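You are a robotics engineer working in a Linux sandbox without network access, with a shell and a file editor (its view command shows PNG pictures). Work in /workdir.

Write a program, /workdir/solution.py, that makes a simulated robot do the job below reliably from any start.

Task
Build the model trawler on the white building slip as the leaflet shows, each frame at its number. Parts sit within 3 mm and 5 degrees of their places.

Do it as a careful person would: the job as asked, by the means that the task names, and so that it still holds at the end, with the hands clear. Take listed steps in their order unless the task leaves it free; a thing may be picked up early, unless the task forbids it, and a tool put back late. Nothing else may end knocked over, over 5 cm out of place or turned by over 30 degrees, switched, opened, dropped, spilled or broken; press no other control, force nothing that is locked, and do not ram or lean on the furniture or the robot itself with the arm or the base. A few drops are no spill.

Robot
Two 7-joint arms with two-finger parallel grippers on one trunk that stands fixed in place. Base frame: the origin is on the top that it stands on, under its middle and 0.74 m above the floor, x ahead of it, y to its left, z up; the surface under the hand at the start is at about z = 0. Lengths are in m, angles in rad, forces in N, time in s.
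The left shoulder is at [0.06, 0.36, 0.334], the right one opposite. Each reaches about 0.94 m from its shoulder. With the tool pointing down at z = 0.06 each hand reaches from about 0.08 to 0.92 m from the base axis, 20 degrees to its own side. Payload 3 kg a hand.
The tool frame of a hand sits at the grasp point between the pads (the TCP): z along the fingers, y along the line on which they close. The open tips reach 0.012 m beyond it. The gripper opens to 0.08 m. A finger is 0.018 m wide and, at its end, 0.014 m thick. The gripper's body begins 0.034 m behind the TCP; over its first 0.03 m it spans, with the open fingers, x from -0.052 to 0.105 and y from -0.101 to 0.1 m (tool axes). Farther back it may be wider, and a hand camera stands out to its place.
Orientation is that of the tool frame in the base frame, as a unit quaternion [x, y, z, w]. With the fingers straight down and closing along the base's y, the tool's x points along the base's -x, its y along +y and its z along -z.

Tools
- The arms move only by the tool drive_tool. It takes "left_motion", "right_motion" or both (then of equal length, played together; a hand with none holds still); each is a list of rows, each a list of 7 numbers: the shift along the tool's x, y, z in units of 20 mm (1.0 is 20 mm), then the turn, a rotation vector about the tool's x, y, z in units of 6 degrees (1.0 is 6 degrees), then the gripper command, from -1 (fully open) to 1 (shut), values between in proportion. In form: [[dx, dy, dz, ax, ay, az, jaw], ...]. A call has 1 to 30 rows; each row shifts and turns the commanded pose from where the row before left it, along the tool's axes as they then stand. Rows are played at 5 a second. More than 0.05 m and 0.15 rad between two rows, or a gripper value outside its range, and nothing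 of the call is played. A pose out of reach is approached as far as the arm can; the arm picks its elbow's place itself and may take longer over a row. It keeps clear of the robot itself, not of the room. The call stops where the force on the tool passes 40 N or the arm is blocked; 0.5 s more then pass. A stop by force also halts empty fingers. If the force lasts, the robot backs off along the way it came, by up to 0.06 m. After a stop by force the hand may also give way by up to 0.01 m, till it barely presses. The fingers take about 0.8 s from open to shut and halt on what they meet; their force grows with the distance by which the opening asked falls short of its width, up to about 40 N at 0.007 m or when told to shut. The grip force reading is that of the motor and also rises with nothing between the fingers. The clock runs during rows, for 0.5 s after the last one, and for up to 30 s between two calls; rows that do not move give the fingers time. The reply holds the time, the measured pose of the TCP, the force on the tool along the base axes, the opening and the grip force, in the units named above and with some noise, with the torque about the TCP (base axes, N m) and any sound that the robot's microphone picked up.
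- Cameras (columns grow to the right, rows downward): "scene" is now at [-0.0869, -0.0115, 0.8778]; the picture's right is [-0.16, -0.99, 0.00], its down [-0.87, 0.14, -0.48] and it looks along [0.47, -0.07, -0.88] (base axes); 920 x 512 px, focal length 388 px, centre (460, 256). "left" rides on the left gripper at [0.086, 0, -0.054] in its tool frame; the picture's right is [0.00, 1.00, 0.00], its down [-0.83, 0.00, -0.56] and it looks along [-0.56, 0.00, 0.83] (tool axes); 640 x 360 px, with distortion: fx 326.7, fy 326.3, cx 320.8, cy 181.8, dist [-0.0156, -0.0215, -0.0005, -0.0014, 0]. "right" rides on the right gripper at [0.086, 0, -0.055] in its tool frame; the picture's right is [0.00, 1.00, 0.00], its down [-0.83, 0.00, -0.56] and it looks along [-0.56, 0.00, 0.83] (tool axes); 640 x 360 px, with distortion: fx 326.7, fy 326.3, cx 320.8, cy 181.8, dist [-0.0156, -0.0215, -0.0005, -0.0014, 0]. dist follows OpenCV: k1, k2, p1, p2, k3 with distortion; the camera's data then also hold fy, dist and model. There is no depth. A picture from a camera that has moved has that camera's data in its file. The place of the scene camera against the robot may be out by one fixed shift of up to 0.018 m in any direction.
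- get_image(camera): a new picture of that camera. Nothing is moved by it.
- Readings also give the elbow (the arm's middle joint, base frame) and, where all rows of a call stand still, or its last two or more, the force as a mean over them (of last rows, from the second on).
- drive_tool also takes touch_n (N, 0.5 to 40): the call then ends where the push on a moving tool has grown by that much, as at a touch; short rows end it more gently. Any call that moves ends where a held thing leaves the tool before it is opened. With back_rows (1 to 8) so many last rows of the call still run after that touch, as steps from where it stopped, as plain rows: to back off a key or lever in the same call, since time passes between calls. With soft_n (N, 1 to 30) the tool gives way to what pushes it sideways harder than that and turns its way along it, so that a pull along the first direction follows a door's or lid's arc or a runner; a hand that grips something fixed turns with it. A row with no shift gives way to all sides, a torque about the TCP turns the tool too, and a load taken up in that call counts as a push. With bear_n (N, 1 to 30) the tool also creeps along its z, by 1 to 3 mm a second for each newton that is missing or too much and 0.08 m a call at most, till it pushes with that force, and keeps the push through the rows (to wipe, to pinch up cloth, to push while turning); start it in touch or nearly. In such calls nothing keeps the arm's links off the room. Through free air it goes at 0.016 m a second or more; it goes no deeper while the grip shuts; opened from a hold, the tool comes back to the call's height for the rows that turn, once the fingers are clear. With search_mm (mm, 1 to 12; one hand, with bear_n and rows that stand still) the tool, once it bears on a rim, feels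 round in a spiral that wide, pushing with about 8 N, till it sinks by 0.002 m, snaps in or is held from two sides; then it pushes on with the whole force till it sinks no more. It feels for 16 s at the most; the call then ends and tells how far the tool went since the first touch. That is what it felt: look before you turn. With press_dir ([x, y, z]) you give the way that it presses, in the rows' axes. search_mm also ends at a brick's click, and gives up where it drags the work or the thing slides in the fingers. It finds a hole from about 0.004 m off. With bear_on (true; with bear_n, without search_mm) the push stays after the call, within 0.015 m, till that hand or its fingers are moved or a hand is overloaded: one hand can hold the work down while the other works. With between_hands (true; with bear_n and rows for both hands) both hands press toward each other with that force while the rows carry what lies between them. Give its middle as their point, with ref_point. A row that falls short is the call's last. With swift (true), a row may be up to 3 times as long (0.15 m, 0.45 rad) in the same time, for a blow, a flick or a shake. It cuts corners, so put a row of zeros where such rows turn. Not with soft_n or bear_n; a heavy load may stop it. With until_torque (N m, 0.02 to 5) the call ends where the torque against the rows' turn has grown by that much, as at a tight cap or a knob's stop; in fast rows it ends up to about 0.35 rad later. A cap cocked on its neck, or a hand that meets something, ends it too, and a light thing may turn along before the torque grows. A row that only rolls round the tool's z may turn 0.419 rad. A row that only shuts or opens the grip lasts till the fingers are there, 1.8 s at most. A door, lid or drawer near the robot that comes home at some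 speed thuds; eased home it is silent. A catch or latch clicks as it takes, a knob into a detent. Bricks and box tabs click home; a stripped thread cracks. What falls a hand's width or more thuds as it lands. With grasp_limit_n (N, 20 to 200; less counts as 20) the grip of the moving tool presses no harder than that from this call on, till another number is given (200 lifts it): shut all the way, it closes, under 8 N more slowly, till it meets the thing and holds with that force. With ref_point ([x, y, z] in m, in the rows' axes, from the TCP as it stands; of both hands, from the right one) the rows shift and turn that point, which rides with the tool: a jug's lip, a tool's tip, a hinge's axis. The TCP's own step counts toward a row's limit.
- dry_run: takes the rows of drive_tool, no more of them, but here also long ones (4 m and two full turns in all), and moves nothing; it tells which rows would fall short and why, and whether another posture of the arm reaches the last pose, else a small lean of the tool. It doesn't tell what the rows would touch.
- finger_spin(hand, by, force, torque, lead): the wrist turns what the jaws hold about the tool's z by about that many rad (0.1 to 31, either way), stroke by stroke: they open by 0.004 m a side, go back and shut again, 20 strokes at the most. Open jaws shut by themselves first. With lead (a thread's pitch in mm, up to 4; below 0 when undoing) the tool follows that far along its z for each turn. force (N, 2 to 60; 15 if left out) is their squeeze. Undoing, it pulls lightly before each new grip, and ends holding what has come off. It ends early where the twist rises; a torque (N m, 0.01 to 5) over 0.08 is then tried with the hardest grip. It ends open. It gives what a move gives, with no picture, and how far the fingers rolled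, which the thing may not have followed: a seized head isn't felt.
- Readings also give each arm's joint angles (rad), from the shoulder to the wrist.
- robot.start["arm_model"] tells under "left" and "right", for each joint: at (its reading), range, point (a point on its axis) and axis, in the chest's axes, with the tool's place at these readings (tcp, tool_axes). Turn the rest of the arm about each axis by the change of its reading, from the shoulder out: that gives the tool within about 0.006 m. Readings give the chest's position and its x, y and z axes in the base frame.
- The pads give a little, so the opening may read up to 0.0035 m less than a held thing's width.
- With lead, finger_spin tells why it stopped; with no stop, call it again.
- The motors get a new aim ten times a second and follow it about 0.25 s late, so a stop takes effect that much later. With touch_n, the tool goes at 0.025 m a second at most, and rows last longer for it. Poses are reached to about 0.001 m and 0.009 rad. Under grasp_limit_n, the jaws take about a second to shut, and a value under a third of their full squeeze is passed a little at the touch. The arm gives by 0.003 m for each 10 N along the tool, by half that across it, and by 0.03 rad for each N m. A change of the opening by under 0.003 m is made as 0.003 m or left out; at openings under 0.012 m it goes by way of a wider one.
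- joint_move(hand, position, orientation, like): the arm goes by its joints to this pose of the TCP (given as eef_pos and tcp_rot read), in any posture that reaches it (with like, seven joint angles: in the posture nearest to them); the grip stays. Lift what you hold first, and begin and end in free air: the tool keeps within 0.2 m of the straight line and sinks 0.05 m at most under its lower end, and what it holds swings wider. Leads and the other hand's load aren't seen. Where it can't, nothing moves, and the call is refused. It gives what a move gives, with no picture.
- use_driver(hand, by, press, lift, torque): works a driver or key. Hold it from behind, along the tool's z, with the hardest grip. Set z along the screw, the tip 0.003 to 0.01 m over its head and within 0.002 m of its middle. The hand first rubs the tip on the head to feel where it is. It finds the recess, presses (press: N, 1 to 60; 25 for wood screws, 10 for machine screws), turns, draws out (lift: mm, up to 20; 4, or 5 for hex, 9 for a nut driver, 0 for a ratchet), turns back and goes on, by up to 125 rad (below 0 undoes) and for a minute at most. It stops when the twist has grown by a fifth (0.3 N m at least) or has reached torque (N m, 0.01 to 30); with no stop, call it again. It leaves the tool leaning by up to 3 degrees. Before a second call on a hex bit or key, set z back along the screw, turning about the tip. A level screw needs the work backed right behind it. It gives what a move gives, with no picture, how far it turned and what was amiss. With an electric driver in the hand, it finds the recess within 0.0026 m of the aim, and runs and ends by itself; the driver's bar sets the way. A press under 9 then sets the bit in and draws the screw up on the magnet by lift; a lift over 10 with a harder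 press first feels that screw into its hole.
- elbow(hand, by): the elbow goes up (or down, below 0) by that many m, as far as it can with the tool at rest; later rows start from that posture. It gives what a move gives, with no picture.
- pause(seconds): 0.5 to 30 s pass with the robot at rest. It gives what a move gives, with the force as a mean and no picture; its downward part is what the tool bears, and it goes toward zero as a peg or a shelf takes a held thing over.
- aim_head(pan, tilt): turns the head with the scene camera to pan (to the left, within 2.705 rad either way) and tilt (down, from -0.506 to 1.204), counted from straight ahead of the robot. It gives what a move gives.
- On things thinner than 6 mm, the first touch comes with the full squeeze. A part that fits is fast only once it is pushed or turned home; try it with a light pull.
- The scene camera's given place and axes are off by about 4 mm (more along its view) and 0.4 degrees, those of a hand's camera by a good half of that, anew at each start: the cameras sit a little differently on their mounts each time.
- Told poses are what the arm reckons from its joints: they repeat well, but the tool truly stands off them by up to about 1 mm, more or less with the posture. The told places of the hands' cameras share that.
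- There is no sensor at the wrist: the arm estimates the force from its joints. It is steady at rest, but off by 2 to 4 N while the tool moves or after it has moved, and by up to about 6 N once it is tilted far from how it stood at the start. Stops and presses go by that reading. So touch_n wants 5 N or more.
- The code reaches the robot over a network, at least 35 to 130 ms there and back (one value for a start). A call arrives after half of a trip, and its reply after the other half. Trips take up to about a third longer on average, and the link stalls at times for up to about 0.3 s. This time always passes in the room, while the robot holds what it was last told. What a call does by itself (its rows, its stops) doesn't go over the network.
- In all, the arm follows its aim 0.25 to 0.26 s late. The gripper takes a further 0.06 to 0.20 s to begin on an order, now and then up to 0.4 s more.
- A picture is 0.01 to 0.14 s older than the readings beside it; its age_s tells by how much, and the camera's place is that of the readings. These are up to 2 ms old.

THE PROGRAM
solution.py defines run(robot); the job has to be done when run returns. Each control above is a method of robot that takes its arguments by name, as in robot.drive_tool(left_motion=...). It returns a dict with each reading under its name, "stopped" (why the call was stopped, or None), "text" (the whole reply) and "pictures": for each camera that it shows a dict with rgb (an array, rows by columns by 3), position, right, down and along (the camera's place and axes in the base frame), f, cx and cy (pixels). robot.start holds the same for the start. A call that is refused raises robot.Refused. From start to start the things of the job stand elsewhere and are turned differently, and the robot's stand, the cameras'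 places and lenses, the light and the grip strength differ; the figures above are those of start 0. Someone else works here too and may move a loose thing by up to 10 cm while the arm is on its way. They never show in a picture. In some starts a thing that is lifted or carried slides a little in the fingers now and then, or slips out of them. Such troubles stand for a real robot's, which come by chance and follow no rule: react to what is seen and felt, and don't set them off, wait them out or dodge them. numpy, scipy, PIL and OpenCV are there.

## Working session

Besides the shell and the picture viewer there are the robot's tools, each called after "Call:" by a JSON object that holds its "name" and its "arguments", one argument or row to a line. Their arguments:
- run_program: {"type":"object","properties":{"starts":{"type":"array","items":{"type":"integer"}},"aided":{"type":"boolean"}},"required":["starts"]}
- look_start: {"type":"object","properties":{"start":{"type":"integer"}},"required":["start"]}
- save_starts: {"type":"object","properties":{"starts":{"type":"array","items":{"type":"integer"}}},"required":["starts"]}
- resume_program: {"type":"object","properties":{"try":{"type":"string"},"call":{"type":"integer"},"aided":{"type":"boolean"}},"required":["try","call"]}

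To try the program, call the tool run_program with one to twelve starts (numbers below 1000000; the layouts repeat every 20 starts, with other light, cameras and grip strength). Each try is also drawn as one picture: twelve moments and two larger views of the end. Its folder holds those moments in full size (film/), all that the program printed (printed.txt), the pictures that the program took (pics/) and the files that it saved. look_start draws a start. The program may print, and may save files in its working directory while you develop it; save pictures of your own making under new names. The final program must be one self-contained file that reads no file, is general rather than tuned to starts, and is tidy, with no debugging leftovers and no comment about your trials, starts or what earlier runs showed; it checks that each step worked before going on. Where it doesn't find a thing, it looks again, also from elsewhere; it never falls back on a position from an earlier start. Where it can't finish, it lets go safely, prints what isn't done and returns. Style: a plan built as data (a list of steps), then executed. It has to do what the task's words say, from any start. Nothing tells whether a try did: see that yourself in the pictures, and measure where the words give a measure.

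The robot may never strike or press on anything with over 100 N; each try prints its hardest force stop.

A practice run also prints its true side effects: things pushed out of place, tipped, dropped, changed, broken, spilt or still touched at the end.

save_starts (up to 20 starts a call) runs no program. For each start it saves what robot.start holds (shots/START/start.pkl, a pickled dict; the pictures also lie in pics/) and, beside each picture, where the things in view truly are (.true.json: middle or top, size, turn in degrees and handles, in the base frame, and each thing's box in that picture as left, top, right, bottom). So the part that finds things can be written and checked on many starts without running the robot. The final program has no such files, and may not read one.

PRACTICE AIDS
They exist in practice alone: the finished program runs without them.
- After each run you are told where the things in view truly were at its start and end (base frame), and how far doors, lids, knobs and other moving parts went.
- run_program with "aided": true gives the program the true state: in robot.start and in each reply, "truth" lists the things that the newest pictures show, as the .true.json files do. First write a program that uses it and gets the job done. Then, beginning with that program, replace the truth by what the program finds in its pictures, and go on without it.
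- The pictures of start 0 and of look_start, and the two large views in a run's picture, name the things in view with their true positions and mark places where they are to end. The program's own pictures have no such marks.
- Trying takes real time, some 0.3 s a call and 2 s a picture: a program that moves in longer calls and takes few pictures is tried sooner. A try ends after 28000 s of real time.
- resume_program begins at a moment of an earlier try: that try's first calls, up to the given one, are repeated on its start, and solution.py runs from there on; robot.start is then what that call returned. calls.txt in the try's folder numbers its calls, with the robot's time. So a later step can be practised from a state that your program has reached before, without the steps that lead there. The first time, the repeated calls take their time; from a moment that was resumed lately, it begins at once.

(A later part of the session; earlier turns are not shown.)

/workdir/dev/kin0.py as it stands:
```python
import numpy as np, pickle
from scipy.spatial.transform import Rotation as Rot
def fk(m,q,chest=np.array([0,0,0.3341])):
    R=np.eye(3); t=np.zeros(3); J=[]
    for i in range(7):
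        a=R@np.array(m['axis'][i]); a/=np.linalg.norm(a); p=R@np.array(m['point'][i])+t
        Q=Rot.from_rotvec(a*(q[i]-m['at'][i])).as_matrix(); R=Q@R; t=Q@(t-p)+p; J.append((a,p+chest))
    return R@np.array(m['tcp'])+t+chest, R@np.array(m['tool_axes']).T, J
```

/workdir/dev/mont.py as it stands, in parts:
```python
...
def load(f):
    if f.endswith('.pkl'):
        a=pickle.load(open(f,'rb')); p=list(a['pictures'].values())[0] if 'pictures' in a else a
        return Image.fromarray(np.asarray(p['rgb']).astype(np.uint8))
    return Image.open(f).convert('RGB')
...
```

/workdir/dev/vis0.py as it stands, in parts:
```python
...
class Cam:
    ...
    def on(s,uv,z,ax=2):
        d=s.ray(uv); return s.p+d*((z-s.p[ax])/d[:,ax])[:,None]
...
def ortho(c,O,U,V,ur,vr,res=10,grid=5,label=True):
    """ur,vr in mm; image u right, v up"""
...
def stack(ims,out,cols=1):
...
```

View /workdir/dev/a.png

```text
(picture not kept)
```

View /workdir/dev/b.png

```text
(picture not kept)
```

```bash
cd /workdir/dev && cat > t4.py <<'EOF'
from vis0 import *
from kin0 import *
R='../runs/006_start3/'
CAL={'left':(np.array([-1.44,0.56,-3.31])/1e3,np.array([-2.61,3.37,2.03])/1e3),'right':(np.array([-0.4,-0.41,2.5])/1e3,np.array([0.23,3.17,0.67])/1e3)}
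def cam(n):
    f=glob.glob(R+f'{n:03d}_*.pkl')[0]; a=pickle.load(open(f,'rb')); h=list(a['pictures'])[0]
    c=Cam(a['pictures'][h],*CAL[h]); c.state=a['state']; return c
X,Y,Z=np.eye(3)
if __name__=='__main__':
    rot=lambda u,v:[[639-u,359-v]]
    print('right wall',cam(30).on(rot(618,180),0),cam(18).on(rot(950-640,858-720),0),cam(18).on(rot(838-640,858-720),0))
    print('front wall',cam(29).on(rot(400,769-720),0),cam(29).on(rot(585,771-720),0))
    print('pole',cam(18).on(rot(1205-640,975-720),0))
    st=pickle.load(open(R+'start.pk','rb'))
    for n in (33,34,35,36):
        s=cam(n).state; p,Q,J=fk(st['arm_model']['right'],s['right_joint angles']); print(n,s['right_joint angles'],'elbow',s['right_elbow'],'wrist',np.round(J[4][1],3),'tcp',np.round(p,3))
    ims=[]
    for n,U,d in ((38,X,0),(37,X,0),(39,X,0)):
        c=cam(n); p=np.array(c.state['right_eef_pos']); ims.append(ortho(c,p,U,Z,(-115,115),(-20,150),4,10))
    c=cam(41); p=np.array(c.state['right_eef_pos']); ims.append(ortho(c,p+[0,0.009,0],X,Z,(-45,45),(-20,50),10,5))
    stack(ims,'a.png',2)
EOF
python3 t4.py
```

```text
right wall [[ 0.40069373 -0.53430627  0.        ]] [[ 0.42465435 -0.52644179  0.        ]] [[ 0.74679835 -0.53405144  0.        ]]
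front wall [[ 0.74182769 -0.31721542  0.        ]] [[ 0.74470459 -0.53730844  0.        ]]
pole [[ 0.04545508 -0.01237914  0.        ]]
33 [-0.56, 0.03, 0.639, 2.672, -0.009, 0.614, -3.054] elbow [0.1501, -0.3588, 0.6481] wrist [ 0.389 -0.334  0.337] tcp [ 0.441 -0.326  0.118]
34 [0.927, -0.328, -0.723, 2.733, -0.496, 0.853, -3.636] elbow [0.077, -0.4281, 0.6531] wrist [ 0.358 -0.306  0.406] tcp [ 0.412 -0.293  0.188]
35 [0.949, -0.318, -0.709, 2.724, -0.48, 0.859, -3.616] elbow [0.0808, -0.4229, 0.6536] wrist [ 0.358 -0.295  0.407] tcp [ 0.411 -0.282  0.189]
36 [1.107, -0.319, -0.78, 2.695, -0.504, 0.885, -3.615] elbow [0.092, -0.425, 0.652] wrist [ 0.36  -0.268  0.411] tcp [ 0.411 -0.252  0.193]
```

View /workdir/dev/a.png

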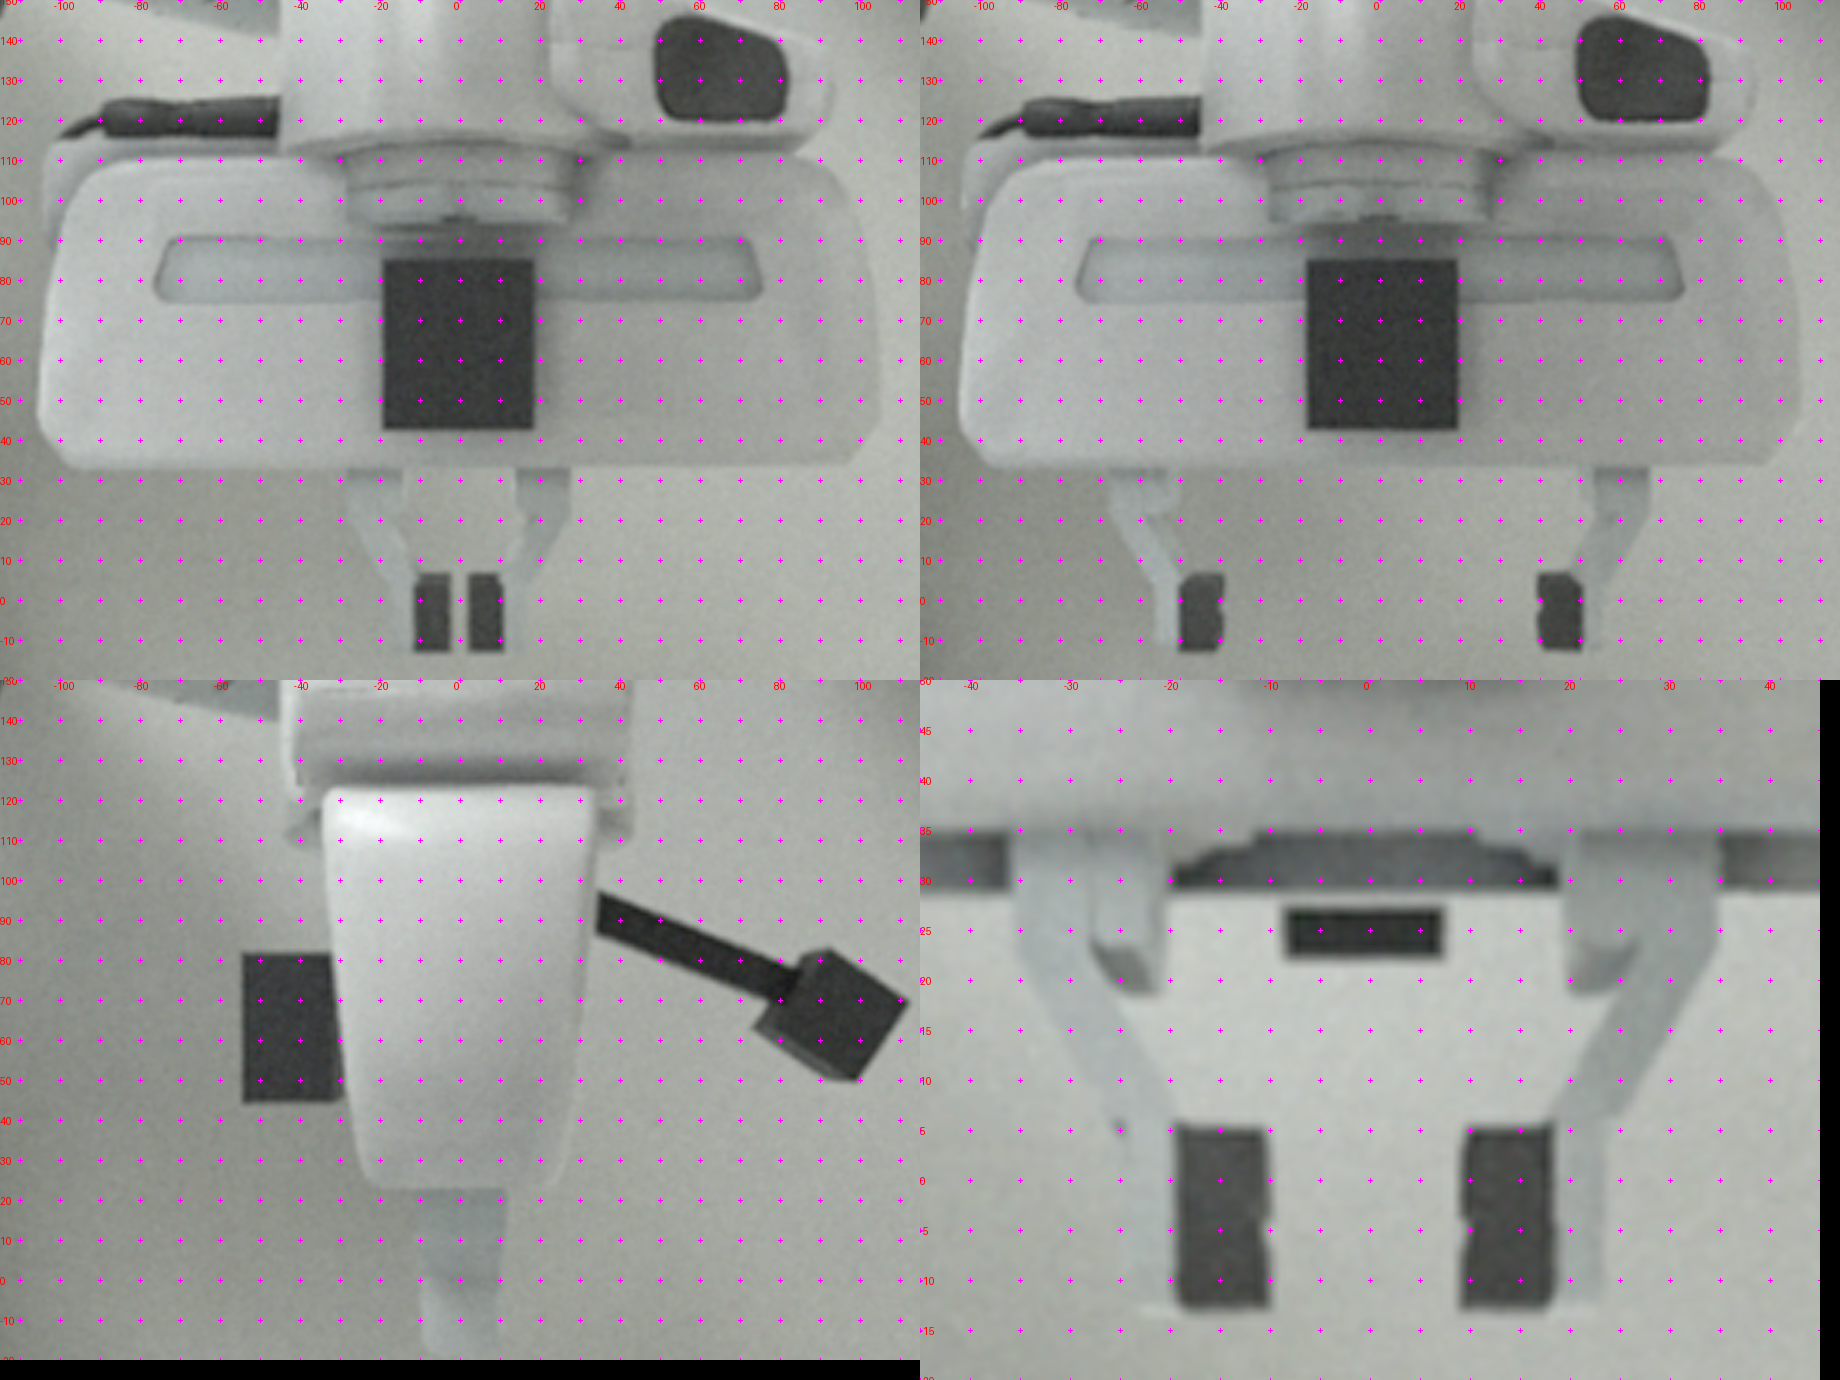

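```bash
cd /workdir/dev && cat > t5.py <<'EOF'
from t4 import *
fs=sorted(glob.glob('../runs/003_start0/0*.pkl'))
C0={'left':(np.array([1.09,-1.45,-0.09])/1e3,np.array([-0.49,1.53,-0.06])/1e3),'right':(np.array([3.06,-3.64,-0.95])/1e3,np.array([0.56,3.11,-0.23])/1e3)}
def c0(n):
    a=pickle.load(open(fs[n],'rb')); h=list(a['pictures'])[0]; return Cam(a['pictures'][h],*C0[h])
ims=[]
for n,x,y,z in ((20,357,260,0),(22,297,-280,-0.9),(19,477,260,0),(23,417,-280,-0.9),(21,297,260,0),(23,357,-280,-0.9),(20,417,260,0)):
    ims.append(ortho(c0(n),[(x-2+0.35)/1e3,(y+(0.35 if y>0 else -0.13))/1e3,(60+z)/1e3],-Y,Z,(-2,58),(-52,6),7.5))
ims.append(ortho(cam(29),[0.4874,-0.2253,0.01],-Y,Z,(-15,15),(0,95),4.6))
stack(ims,'a.png',4)
ims=[ortho(cam(9),[0.4754,0.1+0.0238,0.013],-Y,X,(-145,15),(-8,60),6),ortho(cam(10),[0.4754,0.1-0.0152,0.013],-Y,X,(5,165+15),(-8,60),5.5),
ortho(cam(7),[0.4554,0.1238,0.01],-Y,Z,(-120,-10),(-2,48),8),ortho(cam(11),[0.4754-0.018,0.0848,0.01],-Y,Z,(30,140),(-2,48),8),
ortho(cam(30),[0.4014,-0.3273,0.039],-Y,X,(-30,30),(-25,25),10),ortho(cam(31),[0.4014-0.017,-0.3273,0.0],-Y,Z,(-30,30),(-2,48),10)]
stack(ims,'b.png',2)
EOF
python3 t5.py
```

```text
(no output)
```

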